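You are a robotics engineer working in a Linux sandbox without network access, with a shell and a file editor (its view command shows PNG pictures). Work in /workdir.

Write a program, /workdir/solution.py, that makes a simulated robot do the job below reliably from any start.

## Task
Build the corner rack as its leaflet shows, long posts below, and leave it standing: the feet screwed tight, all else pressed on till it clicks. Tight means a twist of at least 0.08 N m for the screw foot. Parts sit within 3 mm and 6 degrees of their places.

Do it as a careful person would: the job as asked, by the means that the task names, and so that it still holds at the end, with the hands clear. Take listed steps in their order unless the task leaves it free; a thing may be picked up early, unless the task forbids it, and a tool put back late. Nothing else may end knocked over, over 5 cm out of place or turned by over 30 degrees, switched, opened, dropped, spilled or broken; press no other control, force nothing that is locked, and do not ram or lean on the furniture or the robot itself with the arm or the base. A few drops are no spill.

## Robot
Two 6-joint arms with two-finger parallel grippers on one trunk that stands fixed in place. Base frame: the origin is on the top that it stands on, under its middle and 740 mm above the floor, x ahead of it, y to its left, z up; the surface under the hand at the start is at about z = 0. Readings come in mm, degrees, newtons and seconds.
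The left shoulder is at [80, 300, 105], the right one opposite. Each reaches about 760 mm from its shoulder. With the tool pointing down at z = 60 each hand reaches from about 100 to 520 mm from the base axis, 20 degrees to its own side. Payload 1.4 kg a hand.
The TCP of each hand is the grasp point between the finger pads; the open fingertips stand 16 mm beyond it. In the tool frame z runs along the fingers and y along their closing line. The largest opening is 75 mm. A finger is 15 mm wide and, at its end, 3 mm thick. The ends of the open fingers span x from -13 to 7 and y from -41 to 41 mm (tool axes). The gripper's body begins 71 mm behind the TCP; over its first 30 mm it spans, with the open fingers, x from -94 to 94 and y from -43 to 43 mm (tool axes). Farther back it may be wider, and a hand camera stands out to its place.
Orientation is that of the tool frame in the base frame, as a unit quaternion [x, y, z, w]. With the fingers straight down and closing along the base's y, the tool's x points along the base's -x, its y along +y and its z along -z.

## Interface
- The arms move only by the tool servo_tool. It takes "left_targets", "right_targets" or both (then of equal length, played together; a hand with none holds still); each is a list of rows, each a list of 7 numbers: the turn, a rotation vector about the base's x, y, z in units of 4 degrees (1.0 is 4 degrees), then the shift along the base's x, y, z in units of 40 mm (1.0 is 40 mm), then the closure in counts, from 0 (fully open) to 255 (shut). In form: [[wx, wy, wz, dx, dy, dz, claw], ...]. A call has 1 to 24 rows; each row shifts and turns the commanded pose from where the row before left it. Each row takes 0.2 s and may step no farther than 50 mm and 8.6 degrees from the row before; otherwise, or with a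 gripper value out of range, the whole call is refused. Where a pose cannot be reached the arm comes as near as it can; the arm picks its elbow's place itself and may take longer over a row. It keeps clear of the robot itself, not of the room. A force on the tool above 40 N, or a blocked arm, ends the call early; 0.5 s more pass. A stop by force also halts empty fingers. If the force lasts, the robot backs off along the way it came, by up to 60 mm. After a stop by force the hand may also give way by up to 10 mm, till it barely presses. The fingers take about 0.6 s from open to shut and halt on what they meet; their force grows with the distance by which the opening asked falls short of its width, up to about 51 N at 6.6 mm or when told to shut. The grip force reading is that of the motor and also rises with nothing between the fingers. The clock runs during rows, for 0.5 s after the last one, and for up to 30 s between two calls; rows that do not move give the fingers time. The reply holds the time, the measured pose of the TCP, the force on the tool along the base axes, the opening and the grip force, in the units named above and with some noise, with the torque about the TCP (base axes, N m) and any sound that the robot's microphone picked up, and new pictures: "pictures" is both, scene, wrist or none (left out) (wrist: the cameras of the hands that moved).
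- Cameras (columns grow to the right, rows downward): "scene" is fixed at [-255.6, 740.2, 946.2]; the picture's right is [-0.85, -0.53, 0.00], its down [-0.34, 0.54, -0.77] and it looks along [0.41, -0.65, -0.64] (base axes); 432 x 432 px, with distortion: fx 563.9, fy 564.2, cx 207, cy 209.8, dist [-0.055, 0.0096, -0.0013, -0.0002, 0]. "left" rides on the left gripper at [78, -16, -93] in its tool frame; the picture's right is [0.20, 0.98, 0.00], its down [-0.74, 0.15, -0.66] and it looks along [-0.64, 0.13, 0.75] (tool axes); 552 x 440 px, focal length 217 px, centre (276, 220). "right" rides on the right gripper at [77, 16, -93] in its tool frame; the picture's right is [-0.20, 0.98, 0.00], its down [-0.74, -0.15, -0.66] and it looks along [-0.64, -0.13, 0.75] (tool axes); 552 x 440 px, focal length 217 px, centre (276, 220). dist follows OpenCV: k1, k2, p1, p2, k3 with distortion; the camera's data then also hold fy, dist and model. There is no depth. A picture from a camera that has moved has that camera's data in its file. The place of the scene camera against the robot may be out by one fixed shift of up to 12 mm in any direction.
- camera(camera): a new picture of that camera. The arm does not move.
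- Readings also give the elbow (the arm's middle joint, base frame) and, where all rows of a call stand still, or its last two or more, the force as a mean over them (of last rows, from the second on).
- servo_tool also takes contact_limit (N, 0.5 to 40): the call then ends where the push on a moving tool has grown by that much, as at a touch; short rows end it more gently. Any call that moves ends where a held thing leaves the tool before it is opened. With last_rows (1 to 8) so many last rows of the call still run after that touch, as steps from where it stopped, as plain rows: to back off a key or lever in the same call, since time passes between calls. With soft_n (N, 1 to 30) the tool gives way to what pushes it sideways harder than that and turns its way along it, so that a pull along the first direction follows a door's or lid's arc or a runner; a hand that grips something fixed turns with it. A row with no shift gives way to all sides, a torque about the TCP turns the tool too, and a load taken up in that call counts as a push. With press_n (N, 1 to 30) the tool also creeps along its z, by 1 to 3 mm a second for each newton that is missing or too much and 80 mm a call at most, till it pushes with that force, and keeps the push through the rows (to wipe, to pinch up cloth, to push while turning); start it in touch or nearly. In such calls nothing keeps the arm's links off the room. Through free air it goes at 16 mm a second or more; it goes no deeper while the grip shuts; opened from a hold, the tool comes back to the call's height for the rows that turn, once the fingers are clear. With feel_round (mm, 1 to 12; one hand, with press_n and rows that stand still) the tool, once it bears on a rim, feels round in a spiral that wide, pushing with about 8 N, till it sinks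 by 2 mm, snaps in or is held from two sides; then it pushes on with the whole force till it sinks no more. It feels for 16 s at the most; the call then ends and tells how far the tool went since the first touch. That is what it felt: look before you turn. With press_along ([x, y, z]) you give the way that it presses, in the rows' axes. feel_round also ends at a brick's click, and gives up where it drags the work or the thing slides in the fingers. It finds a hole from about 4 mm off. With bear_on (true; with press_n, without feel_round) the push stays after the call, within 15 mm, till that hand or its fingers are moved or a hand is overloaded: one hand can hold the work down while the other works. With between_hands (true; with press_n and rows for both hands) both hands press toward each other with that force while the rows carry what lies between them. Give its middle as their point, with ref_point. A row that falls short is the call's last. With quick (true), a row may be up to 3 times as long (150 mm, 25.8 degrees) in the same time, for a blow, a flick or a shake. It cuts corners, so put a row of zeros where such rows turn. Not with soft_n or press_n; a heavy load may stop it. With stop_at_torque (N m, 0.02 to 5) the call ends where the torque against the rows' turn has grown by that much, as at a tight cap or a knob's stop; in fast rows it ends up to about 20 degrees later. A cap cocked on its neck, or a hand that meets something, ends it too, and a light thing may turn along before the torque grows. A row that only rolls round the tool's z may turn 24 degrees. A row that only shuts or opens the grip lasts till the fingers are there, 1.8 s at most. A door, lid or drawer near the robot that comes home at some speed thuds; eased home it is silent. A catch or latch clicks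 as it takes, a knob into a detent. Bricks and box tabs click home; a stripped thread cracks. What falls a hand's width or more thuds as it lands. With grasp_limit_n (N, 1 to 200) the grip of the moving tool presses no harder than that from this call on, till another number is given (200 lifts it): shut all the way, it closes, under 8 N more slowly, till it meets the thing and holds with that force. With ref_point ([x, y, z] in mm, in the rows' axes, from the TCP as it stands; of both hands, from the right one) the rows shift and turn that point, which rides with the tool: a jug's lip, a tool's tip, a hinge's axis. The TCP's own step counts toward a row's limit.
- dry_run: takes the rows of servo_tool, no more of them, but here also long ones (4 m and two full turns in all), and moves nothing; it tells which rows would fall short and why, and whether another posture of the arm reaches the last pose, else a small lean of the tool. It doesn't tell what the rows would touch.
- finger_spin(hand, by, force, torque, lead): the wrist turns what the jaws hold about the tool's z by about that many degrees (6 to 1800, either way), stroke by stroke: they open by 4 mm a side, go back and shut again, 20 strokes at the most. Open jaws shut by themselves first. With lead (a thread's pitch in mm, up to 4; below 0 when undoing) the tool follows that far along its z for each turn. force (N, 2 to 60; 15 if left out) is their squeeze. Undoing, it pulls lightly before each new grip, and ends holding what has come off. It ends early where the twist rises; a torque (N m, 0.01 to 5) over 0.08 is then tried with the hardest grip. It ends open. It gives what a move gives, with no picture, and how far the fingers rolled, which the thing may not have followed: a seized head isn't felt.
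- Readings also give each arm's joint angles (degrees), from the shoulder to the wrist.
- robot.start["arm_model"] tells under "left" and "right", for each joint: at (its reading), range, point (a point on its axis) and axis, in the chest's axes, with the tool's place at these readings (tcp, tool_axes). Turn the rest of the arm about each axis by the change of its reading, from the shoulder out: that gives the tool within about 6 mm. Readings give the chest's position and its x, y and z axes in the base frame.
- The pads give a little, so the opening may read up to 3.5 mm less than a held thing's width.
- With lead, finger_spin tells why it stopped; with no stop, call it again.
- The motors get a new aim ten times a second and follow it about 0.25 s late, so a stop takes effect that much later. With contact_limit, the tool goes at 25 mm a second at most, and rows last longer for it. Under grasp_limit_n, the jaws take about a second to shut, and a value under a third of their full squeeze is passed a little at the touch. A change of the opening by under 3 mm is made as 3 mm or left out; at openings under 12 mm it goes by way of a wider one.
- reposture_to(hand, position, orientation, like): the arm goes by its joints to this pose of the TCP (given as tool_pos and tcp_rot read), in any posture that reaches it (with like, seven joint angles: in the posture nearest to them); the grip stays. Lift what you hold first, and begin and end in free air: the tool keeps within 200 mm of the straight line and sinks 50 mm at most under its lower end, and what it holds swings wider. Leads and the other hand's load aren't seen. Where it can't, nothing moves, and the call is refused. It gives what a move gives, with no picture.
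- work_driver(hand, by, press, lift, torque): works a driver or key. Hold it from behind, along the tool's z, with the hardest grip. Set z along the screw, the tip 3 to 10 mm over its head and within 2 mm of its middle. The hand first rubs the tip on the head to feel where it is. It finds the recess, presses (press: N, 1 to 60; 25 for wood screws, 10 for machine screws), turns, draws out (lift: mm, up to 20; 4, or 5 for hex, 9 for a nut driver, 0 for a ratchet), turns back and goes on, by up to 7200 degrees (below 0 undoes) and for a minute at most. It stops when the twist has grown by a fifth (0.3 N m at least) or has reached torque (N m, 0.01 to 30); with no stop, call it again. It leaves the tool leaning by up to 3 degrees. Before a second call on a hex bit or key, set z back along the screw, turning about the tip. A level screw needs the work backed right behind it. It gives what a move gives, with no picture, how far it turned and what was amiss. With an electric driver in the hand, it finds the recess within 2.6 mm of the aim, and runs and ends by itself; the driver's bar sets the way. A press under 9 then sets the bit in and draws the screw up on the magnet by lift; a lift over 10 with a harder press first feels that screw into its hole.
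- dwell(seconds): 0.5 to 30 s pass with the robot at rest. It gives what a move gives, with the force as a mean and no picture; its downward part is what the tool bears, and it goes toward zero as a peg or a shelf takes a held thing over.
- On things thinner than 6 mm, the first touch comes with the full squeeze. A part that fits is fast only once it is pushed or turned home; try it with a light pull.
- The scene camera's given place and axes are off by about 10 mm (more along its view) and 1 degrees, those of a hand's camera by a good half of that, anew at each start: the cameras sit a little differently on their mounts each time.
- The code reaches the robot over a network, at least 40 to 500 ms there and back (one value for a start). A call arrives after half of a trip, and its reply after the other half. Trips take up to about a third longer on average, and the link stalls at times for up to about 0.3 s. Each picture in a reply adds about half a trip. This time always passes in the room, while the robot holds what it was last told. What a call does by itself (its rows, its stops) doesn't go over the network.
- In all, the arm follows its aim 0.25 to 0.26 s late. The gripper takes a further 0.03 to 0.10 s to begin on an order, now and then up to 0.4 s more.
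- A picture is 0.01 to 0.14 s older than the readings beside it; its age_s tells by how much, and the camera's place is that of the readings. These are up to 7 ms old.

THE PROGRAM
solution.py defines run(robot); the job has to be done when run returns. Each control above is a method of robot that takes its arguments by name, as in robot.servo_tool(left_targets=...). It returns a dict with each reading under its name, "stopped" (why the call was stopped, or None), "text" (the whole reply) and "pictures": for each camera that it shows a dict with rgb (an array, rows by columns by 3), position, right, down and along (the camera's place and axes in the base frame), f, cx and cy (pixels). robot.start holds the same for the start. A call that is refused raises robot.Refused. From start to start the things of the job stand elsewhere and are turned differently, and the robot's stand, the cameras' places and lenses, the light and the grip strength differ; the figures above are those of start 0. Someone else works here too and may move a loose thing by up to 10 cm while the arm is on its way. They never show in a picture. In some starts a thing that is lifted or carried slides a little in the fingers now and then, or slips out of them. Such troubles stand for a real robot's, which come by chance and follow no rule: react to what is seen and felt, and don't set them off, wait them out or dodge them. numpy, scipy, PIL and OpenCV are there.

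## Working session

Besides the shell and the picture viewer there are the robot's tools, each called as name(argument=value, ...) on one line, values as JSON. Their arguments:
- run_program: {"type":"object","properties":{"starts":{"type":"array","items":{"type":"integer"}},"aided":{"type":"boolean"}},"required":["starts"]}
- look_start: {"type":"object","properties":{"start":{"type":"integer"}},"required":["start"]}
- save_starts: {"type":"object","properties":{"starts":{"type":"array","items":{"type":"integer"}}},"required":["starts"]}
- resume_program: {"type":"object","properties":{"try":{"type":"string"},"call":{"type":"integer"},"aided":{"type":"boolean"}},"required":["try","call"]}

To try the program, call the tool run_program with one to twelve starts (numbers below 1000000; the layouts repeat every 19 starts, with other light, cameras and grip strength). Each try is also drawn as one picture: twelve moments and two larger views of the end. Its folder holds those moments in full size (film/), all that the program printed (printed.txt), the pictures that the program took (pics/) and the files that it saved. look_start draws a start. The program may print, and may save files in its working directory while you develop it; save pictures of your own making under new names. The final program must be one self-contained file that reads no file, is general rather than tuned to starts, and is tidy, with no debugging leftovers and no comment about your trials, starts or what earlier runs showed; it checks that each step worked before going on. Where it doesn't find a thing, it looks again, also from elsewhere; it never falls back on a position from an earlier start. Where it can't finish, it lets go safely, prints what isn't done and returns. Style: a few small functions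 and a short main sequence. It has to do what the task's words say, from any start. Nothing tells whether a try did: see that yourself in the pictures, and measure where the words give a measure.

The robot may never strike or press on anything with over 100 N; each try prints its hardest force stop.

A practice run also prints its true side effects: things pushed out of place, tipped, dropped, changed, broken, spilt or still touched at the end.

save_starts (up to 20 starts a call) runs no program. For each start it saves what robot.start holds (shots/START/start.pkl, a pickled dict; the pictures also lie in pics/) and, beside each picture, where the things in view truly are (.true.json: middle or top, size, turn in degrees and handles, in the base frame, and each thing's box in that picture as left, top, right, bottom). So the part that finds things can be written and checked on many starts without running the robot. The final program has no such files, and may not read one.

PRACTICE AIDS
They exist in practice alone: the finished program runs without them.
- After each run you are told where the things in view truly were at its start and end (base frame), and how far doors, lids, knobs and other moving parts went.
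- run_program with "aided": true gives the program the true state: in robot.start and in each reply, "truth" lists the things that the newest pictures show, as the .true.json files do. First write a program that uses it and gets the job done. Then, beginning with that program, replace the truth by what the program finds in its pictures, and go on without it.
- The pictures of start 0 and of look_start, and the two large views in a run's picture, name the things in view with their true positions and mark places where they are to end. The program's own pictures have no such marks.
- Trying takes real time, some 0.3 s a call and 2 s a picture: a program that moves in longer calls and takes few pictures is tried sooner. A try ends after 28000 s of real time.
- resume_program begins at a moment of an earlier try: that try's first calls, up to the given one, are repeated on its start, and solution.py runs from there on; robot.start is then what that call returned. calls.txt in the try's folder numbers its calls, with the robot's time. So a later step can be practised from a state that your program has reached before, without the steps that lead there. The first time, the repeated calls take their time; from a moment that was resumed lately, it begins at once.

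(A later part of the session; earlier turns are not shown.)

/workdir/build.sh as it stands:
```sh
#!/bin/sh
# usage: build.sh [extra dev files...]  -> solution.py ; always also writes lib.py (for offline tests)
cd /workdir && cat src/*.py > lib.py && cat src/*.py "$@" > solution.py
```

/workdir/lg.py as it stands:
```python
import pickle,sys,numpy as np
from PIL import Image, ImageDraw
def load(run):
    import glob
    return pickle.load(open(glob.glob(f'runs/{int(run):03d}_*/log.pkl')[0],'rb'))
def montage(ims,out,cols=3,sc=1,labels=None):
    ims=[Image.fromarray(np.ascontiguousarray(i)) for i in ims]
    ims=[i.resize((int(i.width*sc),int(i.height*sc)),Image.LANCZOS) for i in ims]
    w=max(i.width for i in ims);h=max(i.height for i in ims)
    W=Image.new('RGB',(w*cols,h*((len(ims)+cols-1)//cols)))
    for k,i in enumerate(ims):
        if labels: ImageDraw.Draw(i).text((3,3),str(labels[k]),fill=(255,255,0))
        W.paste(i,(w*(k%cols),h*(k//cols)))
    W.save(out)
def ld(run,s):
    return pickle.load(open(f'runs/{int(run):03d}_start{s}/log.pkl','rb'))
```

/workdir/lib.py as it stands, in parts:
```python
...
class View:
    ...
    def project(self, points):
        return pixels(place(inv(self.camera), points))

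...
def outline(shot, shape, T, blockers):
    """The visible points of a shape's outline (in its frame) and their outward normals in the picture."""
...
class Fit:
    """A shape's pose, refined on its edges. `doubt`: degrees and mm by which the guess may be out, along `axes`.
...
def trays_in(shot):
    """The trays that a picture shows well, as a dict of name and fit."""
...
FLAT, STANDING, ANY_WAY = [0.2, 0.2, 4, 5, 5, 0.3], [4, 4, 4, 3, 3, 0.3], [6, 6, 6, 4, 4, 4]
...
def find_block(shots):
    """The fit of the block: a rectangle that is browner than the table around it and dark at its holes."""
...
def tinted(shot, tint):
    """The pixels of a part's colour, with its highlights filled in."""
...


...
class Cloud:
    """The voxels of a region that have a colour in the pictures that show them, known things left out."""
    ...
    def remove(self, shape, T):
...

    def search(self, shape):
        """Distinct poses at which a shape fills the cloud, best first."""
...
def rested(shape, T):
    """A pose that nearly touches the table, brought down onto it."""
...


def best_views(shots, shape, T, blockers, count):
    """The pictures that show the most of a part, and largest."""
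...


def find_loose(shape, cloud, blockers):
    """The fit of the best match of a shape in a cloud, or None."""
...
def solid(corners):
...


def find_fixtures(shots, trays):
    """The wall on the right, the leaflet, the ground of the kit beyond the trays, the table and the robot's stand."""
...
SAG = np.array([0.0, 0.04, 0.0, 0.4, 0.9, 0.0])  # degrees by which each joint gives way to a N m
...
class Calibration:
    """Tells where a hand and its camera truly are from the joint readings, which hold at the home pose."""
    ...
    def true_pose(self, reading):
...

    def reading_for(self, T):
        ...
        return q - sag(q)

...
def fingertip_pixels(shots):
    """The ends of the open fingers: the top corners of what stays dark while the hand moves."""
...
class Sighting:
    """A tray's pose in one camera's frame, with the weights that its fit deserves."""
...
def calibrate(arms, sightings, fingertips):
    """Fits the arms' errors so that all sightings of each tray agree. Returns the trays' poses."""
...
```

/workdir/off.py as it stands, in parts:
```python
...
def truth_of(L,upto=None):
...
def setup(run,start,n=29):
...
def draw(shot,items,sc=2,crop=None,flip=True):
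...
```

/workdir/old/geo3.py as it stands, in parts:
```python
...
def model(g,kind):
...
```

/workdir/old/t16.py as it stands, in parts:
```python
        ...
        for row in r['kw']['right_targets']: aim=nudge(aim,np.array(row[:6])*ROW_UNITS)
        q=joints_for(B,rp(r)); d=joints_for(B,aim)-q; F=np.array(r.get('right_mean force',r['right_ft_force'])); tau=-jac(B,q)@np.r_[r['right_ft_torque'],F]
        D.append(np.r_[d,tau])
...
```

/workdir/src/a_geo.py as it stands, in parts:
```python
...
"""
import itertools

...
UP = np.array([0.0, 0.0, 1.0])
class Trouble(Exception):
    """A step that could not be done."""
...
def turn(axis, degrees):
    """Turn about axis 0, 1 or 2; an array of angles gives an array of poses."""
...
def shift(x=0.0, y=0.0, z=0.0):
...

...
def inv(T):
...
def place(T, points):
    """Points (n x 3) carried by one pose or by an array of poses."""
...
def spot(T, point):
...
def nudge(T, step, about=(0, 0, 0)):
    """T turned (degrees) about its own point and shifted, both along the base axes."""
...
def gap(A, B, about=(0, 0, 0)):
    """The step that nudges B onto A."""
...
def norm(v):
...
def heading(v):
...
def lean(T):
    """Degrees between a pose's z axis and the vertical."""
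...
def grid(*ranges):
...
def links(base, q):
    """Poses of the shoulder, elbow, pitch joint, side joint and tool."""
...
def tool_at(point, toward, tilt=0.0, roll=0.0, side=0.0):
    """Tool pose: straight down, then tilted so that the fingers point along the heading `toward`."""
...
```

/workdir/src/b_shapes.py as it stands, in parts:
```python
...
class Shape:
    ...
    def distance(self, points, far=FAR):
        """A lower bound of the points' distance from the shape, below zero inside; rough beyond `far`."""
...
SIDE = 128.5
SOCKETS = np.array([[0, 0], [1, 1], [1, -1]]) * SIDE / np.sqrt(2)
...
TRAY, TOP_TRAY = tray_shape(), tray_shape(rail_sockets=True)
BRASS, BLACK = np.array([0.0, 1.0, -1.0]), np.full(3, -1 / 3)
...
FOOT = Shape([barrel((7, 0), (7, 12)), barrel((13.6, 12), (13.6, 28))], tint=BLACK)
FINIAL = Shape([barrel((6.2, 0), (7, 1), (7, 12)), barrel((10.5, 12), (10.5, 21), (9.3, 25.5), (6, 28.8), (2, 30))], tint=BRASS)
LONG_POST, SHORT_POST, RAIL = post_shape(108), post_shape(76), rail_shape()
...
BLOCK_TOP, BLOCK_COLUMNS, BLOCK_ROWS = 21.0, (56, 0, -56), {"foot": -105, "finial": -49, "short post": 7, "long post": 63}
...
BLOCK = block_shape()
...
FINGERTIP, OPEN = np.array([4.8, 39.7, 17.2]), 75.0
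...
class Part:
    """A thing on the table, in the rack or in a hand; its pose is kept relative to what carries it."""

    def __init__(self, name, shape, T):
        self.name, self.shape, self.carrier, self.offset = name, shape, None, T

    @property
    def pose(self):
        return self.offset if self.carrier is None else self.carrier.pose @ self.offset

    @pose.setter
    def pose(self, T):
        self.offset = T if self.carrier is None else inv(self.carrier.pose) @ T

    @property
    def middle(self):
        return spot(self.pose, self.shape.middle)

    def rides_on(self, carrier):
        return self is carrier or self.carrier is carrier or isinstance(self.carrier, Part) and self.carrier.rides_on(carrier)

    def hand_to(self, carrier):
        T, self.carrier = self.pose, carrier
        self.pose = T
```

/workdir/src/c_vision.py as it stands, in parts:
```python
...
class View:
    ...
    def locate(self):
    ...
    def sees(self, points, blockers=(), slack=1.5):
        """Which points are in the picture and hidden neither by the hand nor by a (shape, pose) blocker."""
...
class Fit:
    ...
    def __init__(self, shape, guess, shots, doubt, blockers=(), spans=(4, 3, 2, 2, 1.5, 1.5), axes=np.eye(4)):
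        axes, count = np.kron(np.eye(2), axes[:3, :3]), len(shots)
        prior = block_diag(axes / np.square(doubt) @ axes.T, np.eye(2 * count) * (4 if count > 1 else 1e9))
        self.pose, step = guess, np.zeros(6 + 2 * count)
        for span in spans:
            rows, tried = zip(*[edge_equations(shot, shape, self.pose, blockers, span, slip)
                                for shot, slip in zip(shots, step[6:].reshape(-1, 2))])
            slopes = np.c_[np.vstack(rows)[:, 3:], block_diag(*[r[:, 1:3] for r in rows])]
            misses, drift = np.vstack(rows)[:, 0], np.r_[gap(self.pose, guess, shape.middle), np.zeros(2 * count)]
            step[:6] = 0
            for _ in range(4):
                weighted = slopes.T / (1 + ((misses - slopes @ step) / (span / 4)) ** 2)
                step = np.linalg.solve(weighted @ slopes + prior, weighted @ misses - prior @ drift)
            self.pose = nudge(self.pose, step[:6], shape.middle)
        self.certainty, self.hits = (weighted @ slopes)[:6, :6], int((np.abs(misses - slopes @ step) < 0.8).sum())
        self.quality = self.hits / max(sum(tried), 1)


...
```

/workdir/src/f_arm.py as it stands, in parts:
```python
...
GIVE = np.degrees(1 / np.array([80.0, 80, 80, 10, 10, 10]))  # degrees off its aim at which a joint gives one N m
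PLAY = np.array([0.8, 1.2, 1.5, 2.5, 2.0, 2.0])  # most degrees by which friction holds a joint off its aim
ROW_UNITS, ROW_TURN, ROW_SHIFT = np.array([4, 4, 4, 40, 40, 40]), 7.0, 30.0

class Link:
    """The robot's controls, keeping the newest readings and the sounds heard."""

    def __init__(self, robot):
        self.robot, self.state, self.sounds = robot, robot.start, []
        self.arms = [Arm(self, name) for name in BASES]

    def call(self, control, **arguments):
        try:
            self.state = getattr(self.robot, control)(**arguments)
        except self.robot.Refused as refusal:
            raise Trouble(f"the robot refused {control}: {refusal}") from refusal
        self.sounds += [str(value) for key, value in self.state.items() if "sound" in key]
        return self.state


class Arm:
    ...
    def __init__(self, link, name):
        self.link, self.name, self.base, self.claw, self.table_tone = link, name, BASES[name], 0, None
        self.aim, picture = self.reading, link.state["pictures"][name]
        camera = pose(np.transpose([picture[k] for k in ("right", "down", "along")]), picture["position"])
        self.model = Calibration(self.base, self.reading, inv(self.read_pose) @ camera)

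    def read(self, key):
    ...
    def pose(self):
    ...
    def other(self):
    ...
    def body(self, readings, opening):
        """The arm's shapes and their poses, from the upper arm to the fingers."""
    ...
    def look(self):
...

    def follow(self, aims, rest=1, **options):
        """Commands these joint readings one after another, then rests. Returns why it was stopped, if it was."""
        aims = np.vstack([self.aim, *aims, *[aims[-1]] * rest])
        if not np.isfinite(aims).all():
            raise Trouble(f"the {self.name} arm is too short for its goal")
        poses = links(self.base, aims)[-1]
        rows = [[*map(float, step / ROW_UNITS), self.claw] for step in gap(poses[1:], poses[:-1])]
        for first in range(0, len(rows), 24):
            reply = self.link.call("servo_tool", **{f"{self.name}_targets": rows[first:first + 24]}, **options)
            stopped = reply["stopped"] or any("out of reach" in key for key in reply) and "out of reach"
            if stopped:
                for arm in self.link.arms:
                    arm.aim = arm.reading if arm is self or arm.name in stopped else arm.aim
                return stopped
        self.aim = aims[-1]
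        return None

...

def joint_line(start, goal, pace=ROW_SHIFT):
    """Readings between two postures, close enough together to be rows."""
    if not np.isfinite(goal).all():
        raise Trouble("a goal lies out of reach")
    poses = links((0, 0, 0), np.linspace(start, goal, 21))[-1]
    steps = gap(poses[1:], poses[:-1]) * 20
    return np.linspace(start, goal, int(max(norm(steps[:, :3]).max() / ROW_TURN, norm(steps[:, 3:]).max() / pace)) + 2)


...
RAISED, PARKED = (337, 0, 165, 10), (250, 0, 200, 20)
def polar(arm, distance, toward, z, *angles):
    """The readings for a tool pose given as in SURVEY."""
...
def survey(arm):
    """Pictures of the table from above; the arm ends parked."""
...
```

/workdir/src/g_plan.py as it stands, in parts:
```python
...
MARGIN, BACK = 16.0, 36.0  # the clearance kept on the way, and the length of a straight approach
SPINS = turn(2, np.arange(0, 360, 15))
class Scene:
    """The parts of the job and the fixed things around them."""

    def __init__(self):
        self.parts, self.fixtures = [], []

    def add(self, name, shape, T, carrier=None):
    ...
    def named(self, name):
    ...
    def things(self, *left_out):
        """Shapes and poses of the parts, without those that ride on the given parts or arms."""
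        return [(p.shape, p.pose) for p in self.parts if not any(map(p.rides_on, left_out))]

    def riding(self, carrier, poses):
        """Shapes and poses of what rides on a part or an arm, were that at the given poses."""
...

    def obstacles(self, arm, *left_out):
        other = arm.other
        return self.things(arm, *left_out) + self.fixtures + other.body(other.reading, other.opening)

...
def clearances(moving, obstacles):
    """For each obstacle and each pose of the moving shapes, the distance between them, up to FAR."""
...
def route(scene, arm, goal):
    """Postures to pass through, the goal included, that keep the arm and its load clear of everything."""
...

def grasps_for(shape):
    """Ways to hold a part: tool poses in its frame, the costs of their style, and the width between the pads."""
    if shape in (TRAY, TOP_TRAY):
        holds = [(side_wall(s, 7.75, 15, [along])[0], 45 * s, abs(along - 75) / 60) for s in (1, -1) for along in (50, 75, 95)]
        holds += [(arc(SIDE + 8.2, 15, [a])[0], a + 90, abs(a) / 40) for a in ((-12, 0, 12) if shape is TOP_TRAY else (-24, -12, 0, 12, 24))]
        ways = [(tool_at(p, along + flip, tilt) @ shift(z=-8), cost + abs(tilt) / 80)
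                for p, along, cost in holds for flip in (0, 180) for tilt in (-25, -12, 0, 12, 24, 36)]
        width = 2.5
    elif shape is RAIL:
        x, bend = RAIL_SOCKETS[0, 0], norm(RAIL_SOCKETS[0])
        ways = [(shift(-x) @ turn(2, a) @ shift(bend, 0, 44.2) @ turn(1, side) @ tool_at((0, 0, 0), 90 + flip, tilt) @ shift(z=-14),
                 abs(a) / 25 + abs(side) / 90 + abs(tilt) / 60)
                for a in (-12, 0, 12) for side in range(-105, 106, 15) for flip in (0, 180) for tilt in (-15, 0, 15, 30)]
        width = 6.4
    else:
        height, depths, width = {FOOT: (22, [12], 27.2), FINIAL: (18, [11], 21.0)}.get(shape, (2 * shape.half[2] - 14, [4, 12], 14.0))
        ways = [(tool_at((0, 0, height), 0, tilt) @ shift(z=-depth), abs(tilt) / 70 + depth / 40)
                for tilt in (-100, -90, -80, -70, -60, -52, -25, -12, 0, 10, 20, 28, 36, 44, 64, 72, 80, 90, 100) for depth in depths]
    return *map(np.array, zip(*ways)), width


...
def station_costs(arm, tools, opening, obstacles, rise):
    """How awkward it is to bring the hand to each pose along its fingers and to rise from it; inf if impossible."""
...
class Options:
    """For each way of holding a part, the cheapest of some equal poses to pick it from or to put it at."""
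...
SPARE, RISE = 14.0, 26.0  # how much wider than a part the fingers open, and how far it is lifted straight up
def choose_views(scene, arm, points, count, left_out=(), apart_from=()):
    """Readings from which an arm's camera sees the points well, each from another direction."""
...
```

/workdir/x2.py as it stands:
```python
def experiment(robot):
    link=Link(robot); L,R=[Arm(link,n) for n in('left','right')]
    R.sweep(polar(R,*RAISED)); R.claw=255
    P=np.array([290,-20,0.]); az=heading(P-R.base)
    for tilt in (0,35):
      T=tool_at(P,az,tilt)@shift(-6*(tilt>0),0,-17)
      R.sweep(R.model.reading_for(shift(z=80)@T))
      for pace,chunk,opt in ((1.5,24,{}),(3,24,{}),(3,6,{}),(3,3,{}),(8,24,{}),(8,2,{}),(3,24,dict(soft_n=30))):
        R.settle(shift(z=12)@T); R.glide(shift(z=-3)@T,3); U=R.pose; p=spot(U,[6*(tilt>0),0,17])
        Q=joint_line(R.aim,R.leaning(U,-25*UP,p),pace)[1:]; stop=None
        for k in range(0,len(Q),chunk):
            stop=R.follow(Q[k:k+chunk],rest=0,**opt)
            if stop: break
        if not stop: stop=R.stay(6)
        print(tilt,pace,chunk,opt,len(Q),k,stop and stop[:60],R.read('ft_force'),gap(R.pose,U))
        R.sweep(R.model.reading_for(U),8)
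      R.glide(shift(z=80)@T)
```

```bash
cd /workdir
python3 - <<'E'
p='/workdir/src/f_arm.py'; s=open(p).read()
a=s.index("    def follow("); b=s.index("def joint_line")
s=s[:a]+'''    def follow(self, aims, rest=1, claws=None, **options):
        """Commands these joint readings one after another, then rests."""
        aims = np.vstack([self.aim, *aims, *[aims[-1]] * rest])
        if not np.isfinite(aims).all():
            raise Trouble(f"the {self.name} arm is too short for its goal")
        poses = links(self.base, aims)[-1]
        rows = [[*map(float, step / ROW_UNITS), self.claw] for step in gap(poses[1:], poses[:-1])]
        for row, claw in zip(rows, claws or []):
            row[6] = claw
        for first in range(0, len(rows), 24):
            reply = self.link.call("servo_tool", **{f"{self.name}_targets": rows[first:first + 24]}, **options)
            stopped = reply["stopped"] or next((key for key in reply if "out of reach" in key), None)
            if stopped:
                for arm in self.link.arms:
                    arm.aim = arm.reading if arm is self or arm.name in stopped else arm.aim
                raise Stopped(stopped)
        self.aim = aims[-1]

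    def sweep(self, aim, pace=ROW_SHIFT, **options):
        """Moves the joints evenly to the given readings."""
        self.follow(joint_line(self.aim, aim, pace)[1:], **options)

    def glide(self, T, pace=10.0, **options):
        """Moves the tool along a straight line, by at most `pace` mm a row."""
        start = self.model.true_pose(self.aim)
        step = gap(T, start)
        count = int(max(norm(step[:3]) / min(pace / 2, ROW_TURN), norm(step[3:]) / pace)) + 1
        line = np.array([nudge(start, step * k / count) for k in range(1, count + 1)])
        self.follow(self.model.reading_for(line), **options)

    def settle(self, T, within=0.7, about=(0, 0, 0)):
        """Glides to a pose and takes out what the joints' friction leaves over at a point of the tool."""
        goal = self.model.reading_for(T)
        self.glide(T)
        for _ in range(6):
            miss = gap(T, self.pose, about)
            if max(norm(miss[:3]), norm(miss[3:])) < within:
                break
            self.sweep(goal + np.clip(0.8 * (goal - self.reading) + self.aim - goal, -PLAY, PLAY))

    def leaning(self, T, force, point):
        """The aims with which the soft joints hold the tool at poses T while it pushes on a point with a force."""
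        q = self.model.reading_for(T)
        moved = self.model.true_pose(q[..., None, :] + np.eye(6) * 0.01) @ inv(T)[..., None, :, :]
        levers = (spot(moved, point) - point) / np.radians(0.01) / 1000
        return q + (GIVE + SAG) * (levers @ force)

    def stay(self, rows=3, **options):
        self.follow([self.aim], rows - 1, **options)

    def open_to(self, width):
        claw = claw_for(width)
        if claw != self.claw:
            self.claw = claw
            self.stay(3, grasp_limit_n=200)

    def grip(self, newtons=200):
        self.claw = 255
        self.stay(6, grasp_limit_n=newtons)


def claw_for(width):
    return int(round(255 * (1 - min(width, OPEN) / OPEN)))


'''+s[b:]
s=s.replace('''class Link:''','''class Stopped(Trouble):
    """The robot ended a move early."""


class Link:''')
open(p,'w').write(s)
p='/workdir/src/g_plan.py'; s=open(p).read()
s=s.replace("for tilt in (-15, 0, 15, 30)]","for tilt in (-15, 0, 15, 30, 42)]")
s=s.replace("def grasps_for","@functools.cache\ndef grasps_for")
open(p,'w').write(s)
E
sed -i 's/^import itertools/import functools\nimport itertools/' src/a_geo.py
cat > src/h_skills.py <<'E'


# ---------------------------------------------------------------- looking, picking and putting

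RESTING, IN_HAND = [1.5, 1.5, 4, 4, 4, 0.5], [1, 6, 1, 3, 0.5, 3]


class Missing(Trouble):
    """A part is not where it was last seen."""

    def __init__(self, part):
        super().__init__(f"the {part.name} is not where it was")
        self.part = part


def travel(scene, arm, goal):
    """Takes an arm along a free way to the given readings."""
    for posture in route(scene, arm, goal):
        arm.sweep(posture)
    if (np.abs(arm.aim - arm.reading) > 1.5 * PLAY).any():  # the robot's command was reset behind our back
        arm.aim = arm.reading
        arm.sweep(goal)


def park(scene, arm):
    goal = polar(arm, *PARKED)
    if norm(goal - arm.aim) > 3:
        travel(scene, arm, goal)


def refit(scene, part, shots, doubt, spans=(6, 4, 3, 2, 1.5, 1.5), axes=np.eye(4)):
    """A part's fit near its known pose."""
    bodies = [pair for arm in {s.arm.other for s in shots} for pair in arm.body(arm.reading, arm.opening)]
    others = [(p.shape, p.pose) for p in scene.parts if p is not part]
    return Fit(part.shape, part.pose, shots, doubt, others + bodies, spans, axes)


def measure(scene, part, shots, doubt=RESTING, axes=np.eye(4)):
    """Corrects a part's pose from new pictures."""
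    fit = refit(scene, part, shots, doubt, axes=axes)
    print(f"   measure {part.name} q{fit.quality:.2f} h{fit.hits}", gap(fit.pose, part.pose, part.shape.middle))  # DEV
    if fit.quality < 0.4:
        raise Missing(part)
    part.pose = fit.pose


def pick(scene, arm, part, grasp):
    """Grips a part in a given way, without lifting it."""
    width = grasps_for(part.shape)[2]
    arm.open_to(width + SPARE)
    travel(scene, arm, arm.model.reading_for(part.pose @ grasp @ shift(z=-BACK)))
    measure(scene, part, [arm.look()], RESTING if part.carrier is not arm.other else ANY_WAY)
    tool = part.pose @ grasp
    arm.settle(tool @ shift(z=-BACK / 2), 1.5)
    arm.settle(tool, 0.8, (0, 0, 12))
    arm.grip()
    print(f"   gripped {part.name} at {arm.opening}")  # DEV
    if not width - 3.5 < arm.opening < width + 2.5:
        release(arm, width)
        raise Missing(part)
    part.carrier, part.offset = arm, inv(grasp)


def lift(arm):
    arm.glide(shift(z=RISE) @ arm.pose, 7)


def release(arm, width):
    """Opens the fingers and backs the hand off along them."""
    tool = arm.pose
    arm.open_to(width + SPARE)
    arm.glide(tool @ shift(z=-BACK))


def best_move(scene, arm, part, sources, goals, wanted=True):
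    """The cheapest way for an arm to take a part from one of some equal poses to one of others: cost, grasp, source."""
    grasps, styles, _ = grasps_for(part.shape)
    obstacles = scene.obstacles(arm, part)
    puts = Options(arm, part.shape, goals, obstacles, wanted)
    picks = Options(arm, part.shape, sources, obstacles + scene.riding(part, sources[0])[1:], np.isfinite(puts.costs))
    costs = picks.costs + puts.costs + styles
    best = costs.argmin()
    return costs[best], grasps[best], picks.poses[best]


def best_goal(scene, arm, part, goals):
    """Of some equal poses for a held part, the one that the arm reaches best."""
    costs = station_costs(arm, goals @ inv(part.offset), grasps_for(part.shape)[2] + SPARE, scene.obstacles(arm), RISE)
    if not np.isfinite(costs.min()):
        raise Trouble(f"the {part.name} cannot be put in its place as it is held")
    return goals[costs.argmin()]


def measure_in_hand(scene, arm, part, shots):
    measure(scene, part, shots, IN_HAND, arm.pose)


def set_down(scene, arm, part, goal):
    """Sets a held part down on the table."""
    travel(scene, arm, arm.model.reading_for(shift(z=RISE) @ goal @ inv(part.offset)))
    measure_in_hand(scene, arm, part, [arm.look()])
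    tool = goal @ inv(part.offset)
    arm.settle(shift(z=4) @ tool, 1.2)
    arm.glide(shift(z=-4) @ tool, 3, rest=2)
    arm.glide(shift(z=-1) @ arm.pose)
    part.carrier, part.offset = None, goal
    release(arm, grasps_for(part.shape)[2])


def take_stock(scene, arms, shots, trays):
    """Enters everything that the survey shows into the scene."""
    scene.fixtures = find_fixtures(shots[0] + shots[1], trays)
    for name, T in trays.items():
        scene.add(f"{name} tray", TOP_TRAY if name == "white" else TRAY, T)
    block = scene.add("block", BLOCK, find_block(shots[1]).pose)
    for name, shape, z in (("foot", FOOT, 9), ("short post", SHORT_POST, 5), ("long post", LONG_POST, 5)):
        for y in BLOCK_COLUMNS:
            scene.add(name, shape, block.pose @ shift(BLOCK_ROWS[name], y, z), block)
    cloud = Cloud(shots[1], BRASS, (120, -590, 1), (600, 60, 62), scene.things() + scene.fixtures[:2])
    for name, shape in [("guard rail", RAIL)] + [("finial", FINIAL)] * 3:
        fit = find_loose(shape, cloud, scene.things())
        if fit is None:
            raise Trouble(f"a {name} is not to be seen")
        scene.add(name, shape, rested(shape, fit.pose))
        cloud.remove(shape, fit.pose)
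E
cat > src/i_feet.py <<'E'


# ---------------------------------------------------------------- screwing the feet in

FOOT_GRIP, HOLD_DOWN = 8, 10.0  # newtons; the light grip slips on a tight foot before its thread can strip
TOOL_OVER_TRAY = 22.0


def socket_tool(arm, tray, socket, height, roll):
    """The tool upright over a socket of the tray that lies upside down."""
    point = spot(tray, [*socket, -height])
    return tool_at(point, heading(point - arm.base), 0, roll)


def plan_screwing(scene, arm, tray, T, socket):
    """Cost, roll range and the other hand's pose for screwing a foot into the tray if it lay at T."""
    rolls, obstacles = np.arange(-105, 106, 15), scene.things(tray, arm) + scene.riding(tray, T) + scene.fixtures
    tools = socket_tool(arm, T, socket, TOOL_OVER_TRAY, rolls)
    free = np.isfinite(station_costs(arm, tools, 42, obstacles, RISE))
    x, y, toward, tilt = grid([25, 45, 65, 85, 105], np.arange(-60, 61, 20), [-30, -15, 0, 15, 30], [25, 35, 45])
    on_tray = (np.abs(y) < x - 20) & (np.hypot(x, y) < SIDE - 15) & (np.hypot(x - socket[0], y - socket[1]) > 70)
    points = place(T, np.c_[x, y, 0 * x][on_tray])
    holds = tool_at(points.T, heading(points - arm.other.base) + toward[on_tray], tilt[on_tray]) @ shift(-6, 0, -17)
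    costs = station_costs(arm.other, shift(z=6) @ holds, 30, obstacles, RISE)
    holds, costs = holds[np.argsort(costs)[:80]], np.sort(costs)[:80]
    holder = arm.other.body(arm.other.model.reading_for(holds[np.isfinite(costs)]), 30)
    best = np.inf, None, None
    if free.any() and np.isfinite(costs[0]):
        apart = np.zeros((len(rolls), np.isfinite(costs).sum()))
        for k in np.flatnonzero(free):
            readings = arm.model.reading_for(np.array([tools[k], shift(z=BACK) @ tools[k]]))
            apart[k] = clearances(holder, [pair for q in readings for pair in arm.body(q, 42)[1:]]).min(0)
        for first, count in itertools.product(range(len(rolls) - 5), (6, 8, 10)):
            least = apart[first:first + count].min(0)
            total = np.where(least > 10, costs[:len(least)] + 25 / (least + 1) + 12 / count, np.inf)
            if first + count <= len(rolls) and total.min() < best[0]:
                best = total.min(), rolls[[first, first + count - 1]], holds[total.argmin()]
    return best


def hold_down(scene, arm, tool):
    """Presses the fingertips on a flat thing."""
    arm.open_to(30)
    travel(scene, arm, arm.model.reading_for(shift(z=RISE) @ tool))
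    arm.settle(shift(z=4) @ tool, 1.5)
    arm.sweep(arm.leaning(tool, -HOLD_DOWN * UP, spot(tool, (6, 0, 17))), 5, rest=2)
E
cat > dev.py <<'E'


# ======== DEV
import pickle as _pk, time as _t, traceback as _tb
np.set_printoptions(precision=1,suppress=True,linewidth=200)
class Rec:
    def __init__(s,robot):
        s._r=robot; s.start=robot.start; s.Refused=robot.Refused; s.log=[dict(robot.start,call='start',kw={})]
    def __getattr__(s,n):
        def f(**kw):
            r=getattr(s._r,n)(**kw); s.log.append(dict(r,call=n,kw=kw))
            odd={k[:70]:str(v)[:70] for k,v in r.items() if not k.startswith(('left_','right_','chest','truth','pictures','text','right joints','left joints','time','stopped in','stops so','taken')) and v is not None}
            if odd: print('   #',len(s.log)-1,odd)
            return r
        return f
    def save(s): _pk.dump(s.log,open('log.pkl','wb'))
def run(robot):
    robot=Rec(robot); t0=_t.time()
    try: experiment(robot)
    except Exception: print(_tb.format_exc()[-1500:])
    print('calls',len(robot.log),'real %.0f'%(_t.time()-t0)); robot.save()
def begin(robot):
    link=Link(robot); arms=link.arms
    for a in arms: a.sweep(polar(a,*RAISED))
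    shots=[survey(a) for a in arms]
    sightings=[Sighting(n,s,f) for S in shots for s in S for n,f in trays_in(s).items()]
    trays=calibrate(arms,sightings,[fingertip_pixels(S) for S in shots])
    scene=Scene(); take_stock(scene,arms,shots,trays)
    return link,arms,scene
class X:
    def __init__(s,robot):
        s.robot=robot
        if 'STATE' in globals():
            s.link=Link(robot); s.L,s.R=s.link.arms; s.scene=restore(s.link,STATE)
        else: s.link,(s.L,s.R),s.scene=begin(robot)
    def now(s,*ns):
        r=s.robot.camera(camera='scene'); return [t for t in r.get('truth',[]) if any(n in t['name'] for n in ns)]
    def show(s,tag,a,*ns,zmin=-1):
        print(len(s.robot.log)-1,tag,a.pose[:3,3],'w',a.opening,'F',a.read('ft_force'),a.read('ft_torque'),' '.join('%d,%d,%d/%d/%d'%(*t['centre'],t['yaw'],t['tilt']) for t in s.now(*ns) if t['centre'][2]>zmin) if ns else '')
    def mark(s,tag):
        sc=s.scene; idx=lambda c: None if c is None else c.name if isinstance(c,Arm) else sc.parts.index(c)
        names={id(v):k for k,v in globals().items() if isinstance(v,Shape)}
        st=dict(arms=[dict(home=a.model.home,mount=a.model.given_mount,errors=a.model.errors,aim=a.aim,claw=a.claw,tone=a.table_tone) for a in s.link.arms],
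                parts=[(p.name,names[id(p.shape)],idx(p.carrier),p.offset) for p in sc.parts],fixtures=[f[0].pieces[0] for f in sc.fixtures])
        _pk.dump(st,open(f'state_{tag}.pkl','wb')); print('MARK',tag,'call',len(s.robot.log)-1)
def restore(link,st):
    for a,d in zip(link.arms,st['arms']):
        a.model=Calibration(a.base,d['home'],d['mount'],d['errors']); a.aim,a.claw,a.table_tone=d['aim'],d['claw'],d['tone']
    sc=Scene(); sc.fixtures=[solid(c) for c in st['fixtures']]
    for n,sh,c,T in st['parts']: sc.parts.append(Part(n,globals()[sh],T))
    for p,(n,sh,c,T) in zip(sc.parts,st['parts']): p.carrier=None if c is None else [a for a in link.arms if a.name==c][0] if isinstance(c,str) else sc.parts[c]
    return sc
E
cat > st.py <<'E'
# usage: st.py runs/NNN_startS tag  -> state.py (embedded state for resume_program)
import sys,base64
open('state.py','w').write("import base64\nSTATE=_pk.loads(base64.b64decode(%r))\n"%base64.b64encode(open(f'{sys.argv[1]}/state_{sys.argv[2]}.pkl','rb').read()))
E
cat > x3.py <<'E'
def experiment(robot):
    x=X(robot); L,R,sc=x.L,x.R,x.scene; tray,=sc.named('grey tray'); x.mark('stock')
    order=sorted(SOCKETS,key=lambda c:norm(spot(tray.pose,[*c,0])-R.base))
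    for n,socket in enumerate(order):
        t0=_t.time(); cost,rolls,hold=plan_screwing(sc,R,tray,tray.pose,socket); print('plan',cost,rolls,hold is not None and (hold[:3,3],lean(hold)),_t.time()-t0)
        seat=tray.pose@shift(*socket,12)@turn(0,180); G=grasps_for(FOOT)[0]
        foot=[f for f in sc.named('foot') if f.carrier is not tray][0]
        cost,grasp,src=best_move(sc,R,foot,foot.pose@SPINS,seat@SPINS,G[:,2,2]<-.999); foot.pose=src
        pick(sc,R,foot,grasp); lift(R)
        hold_down(sc,L,hold); x.show('hold',L)
        at=lambda h,roll: socket_tool(R,tray.pose,socket,h,roll)
        travel(sc,R,R.model.reading_for(at(34+12,rolls[0]))); s=[R.look()]; measure(sc,tray,s); measure_in_hand(sc,R,foot,s)
        off=spot(foot.offset,(0,0,0)); print('peg',off)
        R.settle(at(off[2]+4,rolls[0])@shift(-off[0],-off[1]),.5,off); x.show('above',R,'foot',zmin=30)
        p=spot(tray.pose,[*socket,0])
        R.sweep(R.leaning(at(off[2]-2,rolls[0])@shift(-off[0],-off[1]),-3*UP,p),2,rest=3); h=R.pose[2,3]-30; x.show('press',R,'foot',zmin=30)
        foot.hand_to(tray); foot.pose=seat
        line=np.linspace(*rolls,int(np.ptp(rolls)/8)+2); total=0; k=0; g=[6,10,6][n]; extra=0
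        while True:
            R.follow(R.leaning(at(h,line),-3*UP*(k<2),p),rest=2); lag=R.aim-R.reading; total+=np.ptp(rolls); k+=1
            if total>1900 or k<4: print(k,total,'g',g,R.read('grip_force'),'lag %.2f'%lag[5],R.read('ft_torque')[2],R.opening,' '.join('%d/%d'%(t['centre'][2],t['yaw']) for t in x.now('foot','grey') if norm(t['centre'][:2]-p[:2])<9 or 'grey' in t['name']))
            if total>2500:
                extra+=1
                if n<2 and extra>1 or extra>7: break
                if n==2: g=[8,12,16,22,30,40,60][extra-1]
            h=TOOL_OVER_TRAY; R.claw=255
            back=R.model.reading_for(at(h,line[::-1])); aims=[R.aim]*2+list(joint_line(R.aim,back[0],12)[1:])+list(back)
            R.follow(aims,rest=6,claws=[claw_for(38)]*len(aims),grasp_limit_n=g)
        release(R,27); L.glide(shift(z=RISE)@hold); park(sc,L); x.mark(f'foot{n}')
E
./build.sh dev.py x3.py; git add -A >/dev/null; git commit -qm planner; python3 -c "import solution"
```

```text
bash: git: command not found
bash: git: command not found
```

run_program(starts=[1], aided=true)

```text
start 1: the program ran to its end; ended at 97 s after 62 calls; force stops 0; side effects: none; picture: runs/019_start1/film.png
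truly, at the start (base frame, mm): grey corner tray middle [314.0, -177.0, 15.0], turned 96.0 degrees; screw foot middle [209.0, -363.0, 23.0], turned -97.0 degrees; screw foot middle [202.0, -419.0, 23.0], turned -97.0 degrees; screw foot middle [195.0, -474.0, 23.0], turned -97.0 degrees; long post middle [376.0, -383.0, 59.0], turned -97.0 degrees; long post middle [369.0, -439.0, 59.0], turned -97.0 degrees; long post middle [362.0, -495.0, 59.0], turned -97.0 degrees; pink corner tray middle [175.0, 57.0, 15.0], turned -92.0 degrees; short post middle [320.0, -377.0, 43.0], turned -97.0 degrees; short post middle [313.0, -432.0, 43.0], turned -97.0 degrees; short post middle [307.0, -488.0, 43.0], turned -97.0 degrees; white corner tray middle [404.0, 62.0, 15.0], turned 96.0 degrees; post finial middle [451.0, -352.0, 11.0], turned 156.0 degrees; post finial middle [544.0, -459.0, 11.0], turned -67.0 degrees; guard rail middle [451.0, -183.0, 4.0], turned 65.0 degrees; drawer knob middle [380.0, 270.0, 20.0], turned -90.0 degrees
truly, at the end (base frame, mm): grey corner tray middle [314.0, -177.0, 15.0], turned 96.0 degrees; screw foot middle [209.0, -363.0, 23.0], turned -97.0 degrees; screw foot middle [202.0, -419.0, 23.0], turned -97.0 degrees; screw foot middle [195.0, -474.0, 23.0], turned -97.0 degrees; long post middle [376.0, -383.0, 59.0], turned -97.0 degrees; long post middle [369.0, -439.0, 59.0], turned -97.0 degrees; long post middle [362.0, -495.0, 59.0], turned -97.0 degrees; pink corner tray middle [175.0, 57.0, 15.0], turned -92.0 degrees; short post middle [320.0, -377.0, 43.0], turned -97.0 degrees; short post middle [313.0, -432.0, 43.0], turned -97.0 degrees; short post middle [307.0, -488.0, 43.0], turned -97.0 degrees; white corner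 tray middle [404.0, 62.0, 15.0], turned 96.0 degrees; post finial middle [451.0, -352.0, 11.0], turned 156.0 degrees; post finial middle [148.0, -428.0, 11.0], turned 129.0 degrees; post finial middle [544.0, -459.0, 11.0], turned -67.0 degrees; guard rail middle [451.0, -183.0, 4.0], turned 65.0 degrees
Traceback (most recent call last):
  File "solution.py", line 1332, in run
    try: experiment(robot)
         ~~~~~~~~~~^^^^^^^
  File "solution.py", line 1367, in experiment
    x=X(robot); L,R,sc=x.L,x.R,x.scene; tray,=sc.named('grey tray'); x.mark('stock')
  File "solution.py", line 1348, in __init__
    else: s.link,(s.L,s.R),s.scene=begin(robot)
                                   ~~~~~^^^^^^^
  File "solution.py", line 1341, in begin
    scene=Scene(); take_stock(scene,arms,shots,trays)
                   ~~~~~~~~~~^^^^^^^^^^^^^^^^^^^^^^^^
  File "solution.py", line 1265, in take_stock
    raise Trouble(f"a {name} is not to be seen")
<run_path>.Trouble: a guard rail is not to be seen

calls 63 real 69
```

```bash
cd /workdir && wc -l src/*.py | tail -12; rm -f .gitignore; cat > t.py <<'E'
from off import *
L,arms,S,shots,trays=setup(19,1); sh=S[1]; tr=truth_of(L); sc=Scene()
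try: take_stock(sc,arms,S,trays)
except Trouble as e: print(e)
known=sc.things()
cloud=Cloud(sh,BRASS,(120,-590,1),(600,60,62),known+sc.fixtures[:2])
t=[t for t in tr if 'rail' in t['name']][0]
T=shift(*t['centre'])@turn(2,t['yaw']-90)@turn(1,t['tilt'])@shift(-5.5,0,-25)
V=best_views(sh,RAIL,T,known,4); f=Fit(RAIL,T,V,ANY_WAY,known); print(f.quality,gap(f.pose,T,RAIL.middle))
for T in cloud.search(RAIL):
    g=Fit(RAIL,T,best_views(sh,RAIL,T,known,4),ANY_WAY,known); print('   q %.2f'%(g.quality),gap(T,f.pose,RAIL.middle))
ims=[]
for s in V:
    p,n=outline(s,RAIL,f.pose,known); at=s.project(place(f.pose,p)); c=(at.min(0)+at.max(0))/2
    ims.append(draw(s,[(at,(255,0,0))],3,(c,66)))
for s in V:
    p,n=outline(s,RAIL,f.pose,known); at=s.project(place(f.pose,p)); c=(at.min(0)+at.max(0))/2
    s.rgb=np.repeat(tinted(s,BRASS)[...,None]*255,3,2); ims.append(draw(s,[(at,(255,0,0))],3,(c,66)))
montage(ims,'v/m.png',4,1)
E
python3 t.py
```

```text
  137 src/a_geo.py
  187 src/b_shapes.py
  200 src/c_vision.py
  160 src/d_find.py
  117 src/e_calib.py
  171 src/f_arm.py
  170 src/g_plan.py
  125 src/h_skills.py
   46 src/i_feet.py
 1313 total
a finial is not to be seen
0.7565543071161048 [ 0.5  3.3 -0.4 -1.   0.7  2.4]
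```

View /workdir/v/m.png

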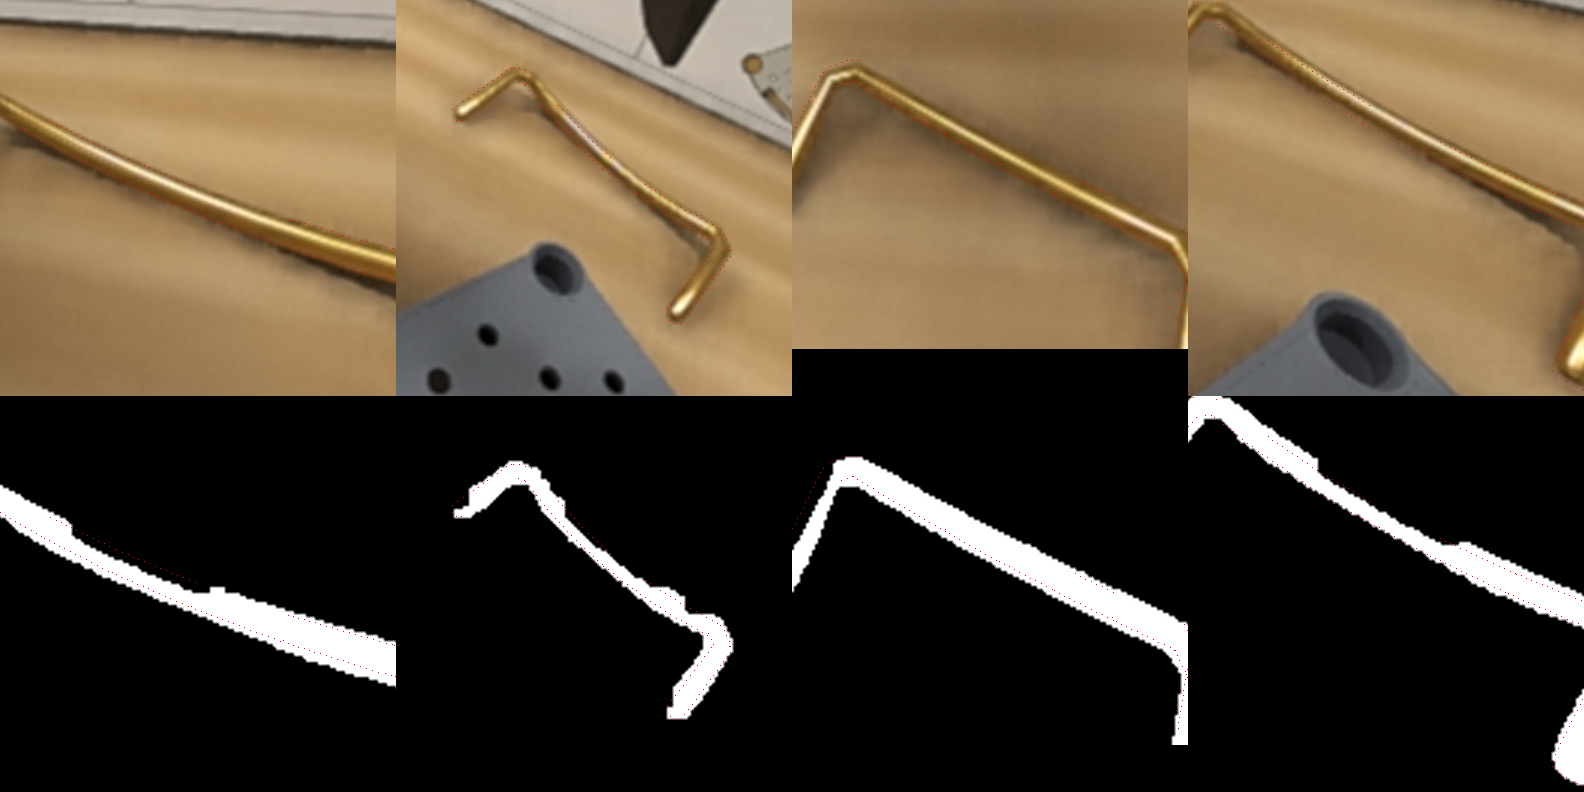

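```bash
cd /workdir && python3 - <<'E'
p='src/h_skills.py'; s=open(p).read()
s=s[:s.index("def take_stock")].rstrip()+'\n'
open(p,'w').write(s)
p='src/b_shapes.py'; s=open(p).read()
s=s.replace('''        self.name, self.shape, self.carrier, self.offset = name, shape, None, T
''','''        self.name, self.shape, self.carrier, self.offset = name, shape, None, T
        self.lost = self.fitted = False
''')
s=s.replace('''    def rides_on(''','''    @property
    def root(self):
        """The part itself, or the tray that it is fitted to and that moves with it as one."""
        return self.carrier.root if self.fitted else self

    def shift_to(self, T):
        """Puts the part at a pose, together with all that it is fitted to."""
        self.root.pose = T @ inv(self.pose) @ self.root.pose

    def rides_on(''')
open(p,'w').write(s)
p='src/g_plan.py'; s=open(p).read()
s=s.replace("for p in self.parts if not any(map(p.rides_on, left_out))]","for p in self.parts if not p.lost and not any(map(p.rides_on, left_out))]")
s=s.replace('''    def __init__(self):
        self.parts, self.fixtures = [], []
''','''    def __init__(self, arms):
        self.arms, self.parts, self.fixtures = arms, [], []
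''')
s=s.replace('''    def obstacles(self, arm''','''    def besides(self, part):
        return [(p.shape, p.pose) for p in self.parts if not p.lost and p is not part]

    def obstacles(self, arm''')
open(p,'w').write(s)
p='src/h_skills.py'; s=open(p).read()
s=s.replace('''    others = [(p.shape, p.pose) for p in scene.parts if p is not part]
    return Fit(part.shape, part.pose, shots, doubt, others + bodies, spans, axes)''','''    return Fit(part.shape, part.pose, shots, doubt, scene.besides(part) + bodies, spans, axes)''')
s=s.replace('''        raise Missing(part)
    part.pose = fit.pose''','''        raise Missing(part)
    part.shift_to(fit.pose)''')
open(p,'w').write(s)
p='src/c_vision.py'; s=open(p).read()
s=s.replace('''        self.quality = self.hits / max(sum(tried), 1)''','''        self.tried, self.quality = sum(tried), self.hits / max(sum(tried), 1)''')
open(p,'w').write(s)
E
cat > src/h_stock.py <<'E'


# ---------------------------------------------------------------- keeping track of the parts

def look_over(scene, shots, near):
    """New pictures of the spots of the table that too few pictures show, those near a given point first."""
    spots = np.stack(grid(np.arange(130, 600, 20), np.arange(-570, 250, 20), [10.0]), 1)
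    spots[scene.named("block")[0].shape.distance(place(inv(scene.named("block")[0].pose), spots)) < 0, 2] += BLOCK_TOP
    spots = spots[np.min([shape.distance(place(inv(T), spots)) for shape, T in scene.things() + scene.fixtures], 0) > 6]
    counts = sum(s.sees(spots, scene.things()) & (norm(spots - s.camera[:3, 3]) < 380) for s in shots)
    poor, added = spots[counts < 4], []
    for _ in range(3):
        if len(poor) == 0:
            break
        patches = norm(poor[:, None] - poor) < 75
        patch = patches[np.argmax(patches.sum(1) / (100 + norm(poor - near)) ** 2)]
        arm = min(scene.arms, key=lambda a: norm(poor[patch].mean(0) - a.base))
        for reading in choose_views(scene, arm, poor[patch], 3):
            travel(scene, arm, reading)
            added.append(arm.look())
        park(scene, arm)
        poor = poor[~patch]
    return added


def seek(scene, shots):
    """Finds the lost small parts by their colour, looking again from elsewhere as long as one is missing."""
    for _ in range(4):
        for tint in (BRASS, BLACK):
            lost = sorted((p for p in scene.parts if p.lost and p.shape.tint is tint), key=lambda p: p.shape is RAIL)
            if lost:
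                top = 120 if any("post" in p.name for p in lost) else 62
                cloud = Cloud(shots, tint, (110, -590, 1), (610, 260, top), scene.things() + scene.fixtures[:3])
            for part in lost * 2:
                fit = part.lost and find_loose(part.shape, cloud, scene.things())
                if fit:
                    part.carrier, part.offset, part.lost = None, rested(part.shape, fit.pose), False
                    cloud.remove(part.shape, part.pose)
        lost = [p for p in scene.parts if p.lost]
        if not lost:
            return
        shots = shots + look_over(scene, shots, lost[0].middle)
    raise Trouble(f"the {lost[0].name} is nowhere to be seen")


def first_stock(link):
    """Surveys the table, calibrates the arms and finds all parts."""
    for arm in link.arms:
        arm.sweep(polar(arm, *RAISED))
    left, right = shots = [survey(arm) for arm in link.arms]
    sightings = [Sighting(name, shot, fit) for shot in left + right for name, fit in trays_in(shot).items()]
    trays = calibrate(link.arms, sightings, [fingertip_pixels(own) for own in shots])
    if len(trays) < 3:
        raise Trouble("not all three trays are to be seen")
    for shot in left + right:
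        shot.locate()
    scene = Scene(link.arms)
    scene.fixtures = find_fixtures(left + right, trays)
    for name, T in trays.items():
        scene.add(f"{name} tray", TOP_TRAY if name == "white" else TRAY, T)
    block = scene.add("block", BLOCK, find_block(right).pose)
    for name, shape, z in (("foot", FOOT, 9), ("short post", SHORT_POST, 5), ("long post", LONG_POST, 5)):
        for y in BLOCK_COLUMNS:
            scene.add(name, shape, block.pose @ shift(BLOCK_ROWS[name], y, z), block)
    for name, shape in [("guard rail", RAIL)] + [("finial", FINIAL)] * 3:
        scene.add(name, shape, block.pose).lost = True
    seek(scene, left + right)
    return scene
E
python3 - <<'E'
p='/workdir/dev.py'; s=open(p).read()
a=s.index("def begin"); b=s.index("class X")
s=s[:a]+s[b:]
s=s.replace("else: s.link,(s.L,s.R),s.scene=begin(robot)","else: s.link=Link(robot); s.L,s.R=s.link.arms; s.scene=first_stock(s.link)")
s=s.replace("sc=Scene();","sc=Scene(link.arms);").replace("idx(p.carrier),p.offset)","idx(p.carrier),p.offset,p.fitted)").replace("for n,sh,c,T in st['parts']: sc.parts.append(Part(n,globals()[sh],T))","for n,sh,c,T,f in st['parts']: sc.parts.append(Part(n,globals()[sh],T)); sc.parts[-1].fitted=f").replace("(n,sh,c,T) in zip","(n,sh,c,T,f) in zip")
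open(p,'w').write(s)
E
sed -i 's/sc=Scene();/sc=Scene(arms);/' off.py; sed -i 's/foot.hand_to(tray); foot.pose=seat/foot.hand_to(tray); foot.pose=seat; foot.fitted=True/' x3.py; ./build.sh dev.py x3.py; python3 -c "import solution"
```

```text
(no output)
```

run_program(starts=[1], aided=true)

```text
start 1: the program ran to its end; ended at 487 s after 161 calls; force stops 0; side effects: rk foot0 is still touched; picture: runs/020_start1/film.png
truly, at the start (base frame, mm): grey corner tray middle [314.0, -177.0, 15.0], turned 96.0 degrees; screw foot middle [209.0, -363.0, 23.0], turned -97.0 degrees; screw foot middle [202.0, -419.0, 23.0], turned -97.0 degrees; screw foot middle [195.0, -474.0, 23.0], turned -97.0 degrees; long post middle [376.0, -383.0, 59.0], turned -97.0 degrees; long post middle [369.0, -439.0, 59.0], turned -97.0 degrees; long post middle [362.0, -495.0, 59.0], turned -97.0 degrees; pink corner tray middle [175.0, 57.0, 15.0], turned -92.0 degrees; short post middle [320.0, -377.0, 43.0], turned -97.0 degrees; short post middle [313.0, -432.0, 43.0], turned -97.0 degrees; short post middle [307.0, -488.0, 43.0], turned -97.0 degrees; white corner tray middle [404.0, 62.0, 15.0], turned 96.0 degrees; post finial middle [451.0, -352.0, 11.0], turned 156.0 degrees; post finial middle [544.0, -459.0, 11.0], turned -67.0 degrees; guard rail middle [451.0, -183.0, 4.0], turned 65.0 degrees; drawer knob middle [380.0, 270.0, 20.0], turned -90.0 degrees
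truly, at the end (base frame, mm): grey corner tray middle [312.0, -179.0, 15.0], turned 95.0 degrees; screw foot middle [293.0, -271.0, 32.0], turned 158.0 degrees; screw foot middle [202.0, -419.0, 23.0], turned -97.0 degrees; screw foot middle [195.0, -474.0, 23.0], turned -97.0 degrees; long post middle [376.0, -383.0, 59.0], turned -97.0 degrees; long post middle [369.0, -439.0, 59.0], turned -97.0 degrees; long post middle [362.0, -495.0, 59.0], turned -97.0 degrees; pink corner tray middle [175.0, 57.0, 15.0], turned -92.0 degrees; short post middle [320.0, -377.0, 43.0], turned -97.0 degrees; short post middle [313.0, -432.0, 43.0], turned -97.0 degrees; short post middle [307.0, -488.0, 43.0], turned -97.0 degrees; white corner tray middle [404.0, 62.0, 15.0], turned 96.0 degrees; post finial middle [451.0, -352.0, 11.0], turned 156.0 degrees; post finial middle [148.0, -428.0, 11.0], turned 129.0 degrees; post finial middle [544.0, -459.0, 11.0], turned -67.0 degrees; guard rail middle [451.0, -183.0, 4.0], turned 65.0 degrees
MARK stock call 62
plan 4.131996368062765 [-30  45] (array([ 282.6, -117.2,   47.4]), np.float64(145.0)) 0.5067296028137207
   measure foot q0.67 h47 [ 0.6  0.2 -0.6 -0.3 -1.2 -0.1]
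   gripped foot at 25.8
79 hold [ 280.8 -114.5   44.9] w 30.4 F [0.5, -1.2, 10.4] [0.02, -0.06, 0.15] 
   measure grey tray q0.94 h254 [-0.3  0.3  0.1 -1.1  0.6 -0.1]
   measure foot q0.53 h40 [ 0.1 -0.1  0.   0.5  0.7 -0.4]
peg [-0.8  0.2 34.4]
83 above [ 295.6 -271.2   69.1] w 25.8 F [0.7, 0.2, -0.2] [0.02, 0.01, 0.01] 297,-269,50/-128/180
85 press [ 298.2 -270.4   63.2] w 25.8 F [0.6, 0.4, 3.4] [0.01, 0.01, -0.03] 299,-268,44/-127/180
1 75 g 6 53.1 lag 0.57 0.07 25.8 15/97 43/159
2 150 g 6 6.2 lag 0.72 0.02 27.4 15/97 43/85
3 225 g 6 8.3 lag 0.67 0.05 27.0 15/97 42/11
26 1950 g 6 6.7 lag 0.69 0.04 27.0 15/96 34/118
27 2025 g 6 8.7 lag 0.89 0.05 26.6 15/96 33/44
28 2100 g 6 6.4 lag 0.67 0.03 27.0 15/96 33/-30
29 2175 g 6 9.4 lag 1.07 0.06 27.0 15/96 32/-104
30 2250 g 6 9.8 lag 1.22 0.08 26.6 15/96 32/-177
31 2325 g 6 4.4 lag 1.41 0.16 26.6 15/96 32/159
32 2400 g 6 4.4 lag 1.52 0.13 26.6 15/96 32/159
   # 161 {'stopped': 'stopped in row 13 (right hand): the held thing left the tool; the comm'}
Traceback (most recent call last):
  File "solution.py", line 1394, in run
    try: experiment(robot)
         ~~~~~~~~~~^^^^^^^
  File "solution.py", line 1439, in experiment
    R.follow(R.leaning(at(h,line),-3*UP*(k<2),p),rest=2); lag=R.aim-R.reading; total+=np.ptp(rolls); k+=1
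    ~~~~~~~~^^^^^^^^^^^^^^^^^^^^^^^^^^^^^^^^^^^^^^^^^^^^
  File "solution.py", line 898, in follow
    raise Stopped(stopped)
<run_path>.Stopped: stopped in row 13 (right hand): the held thing left the tool; the commanded pose is now the measured one

calls 162 real 311
```

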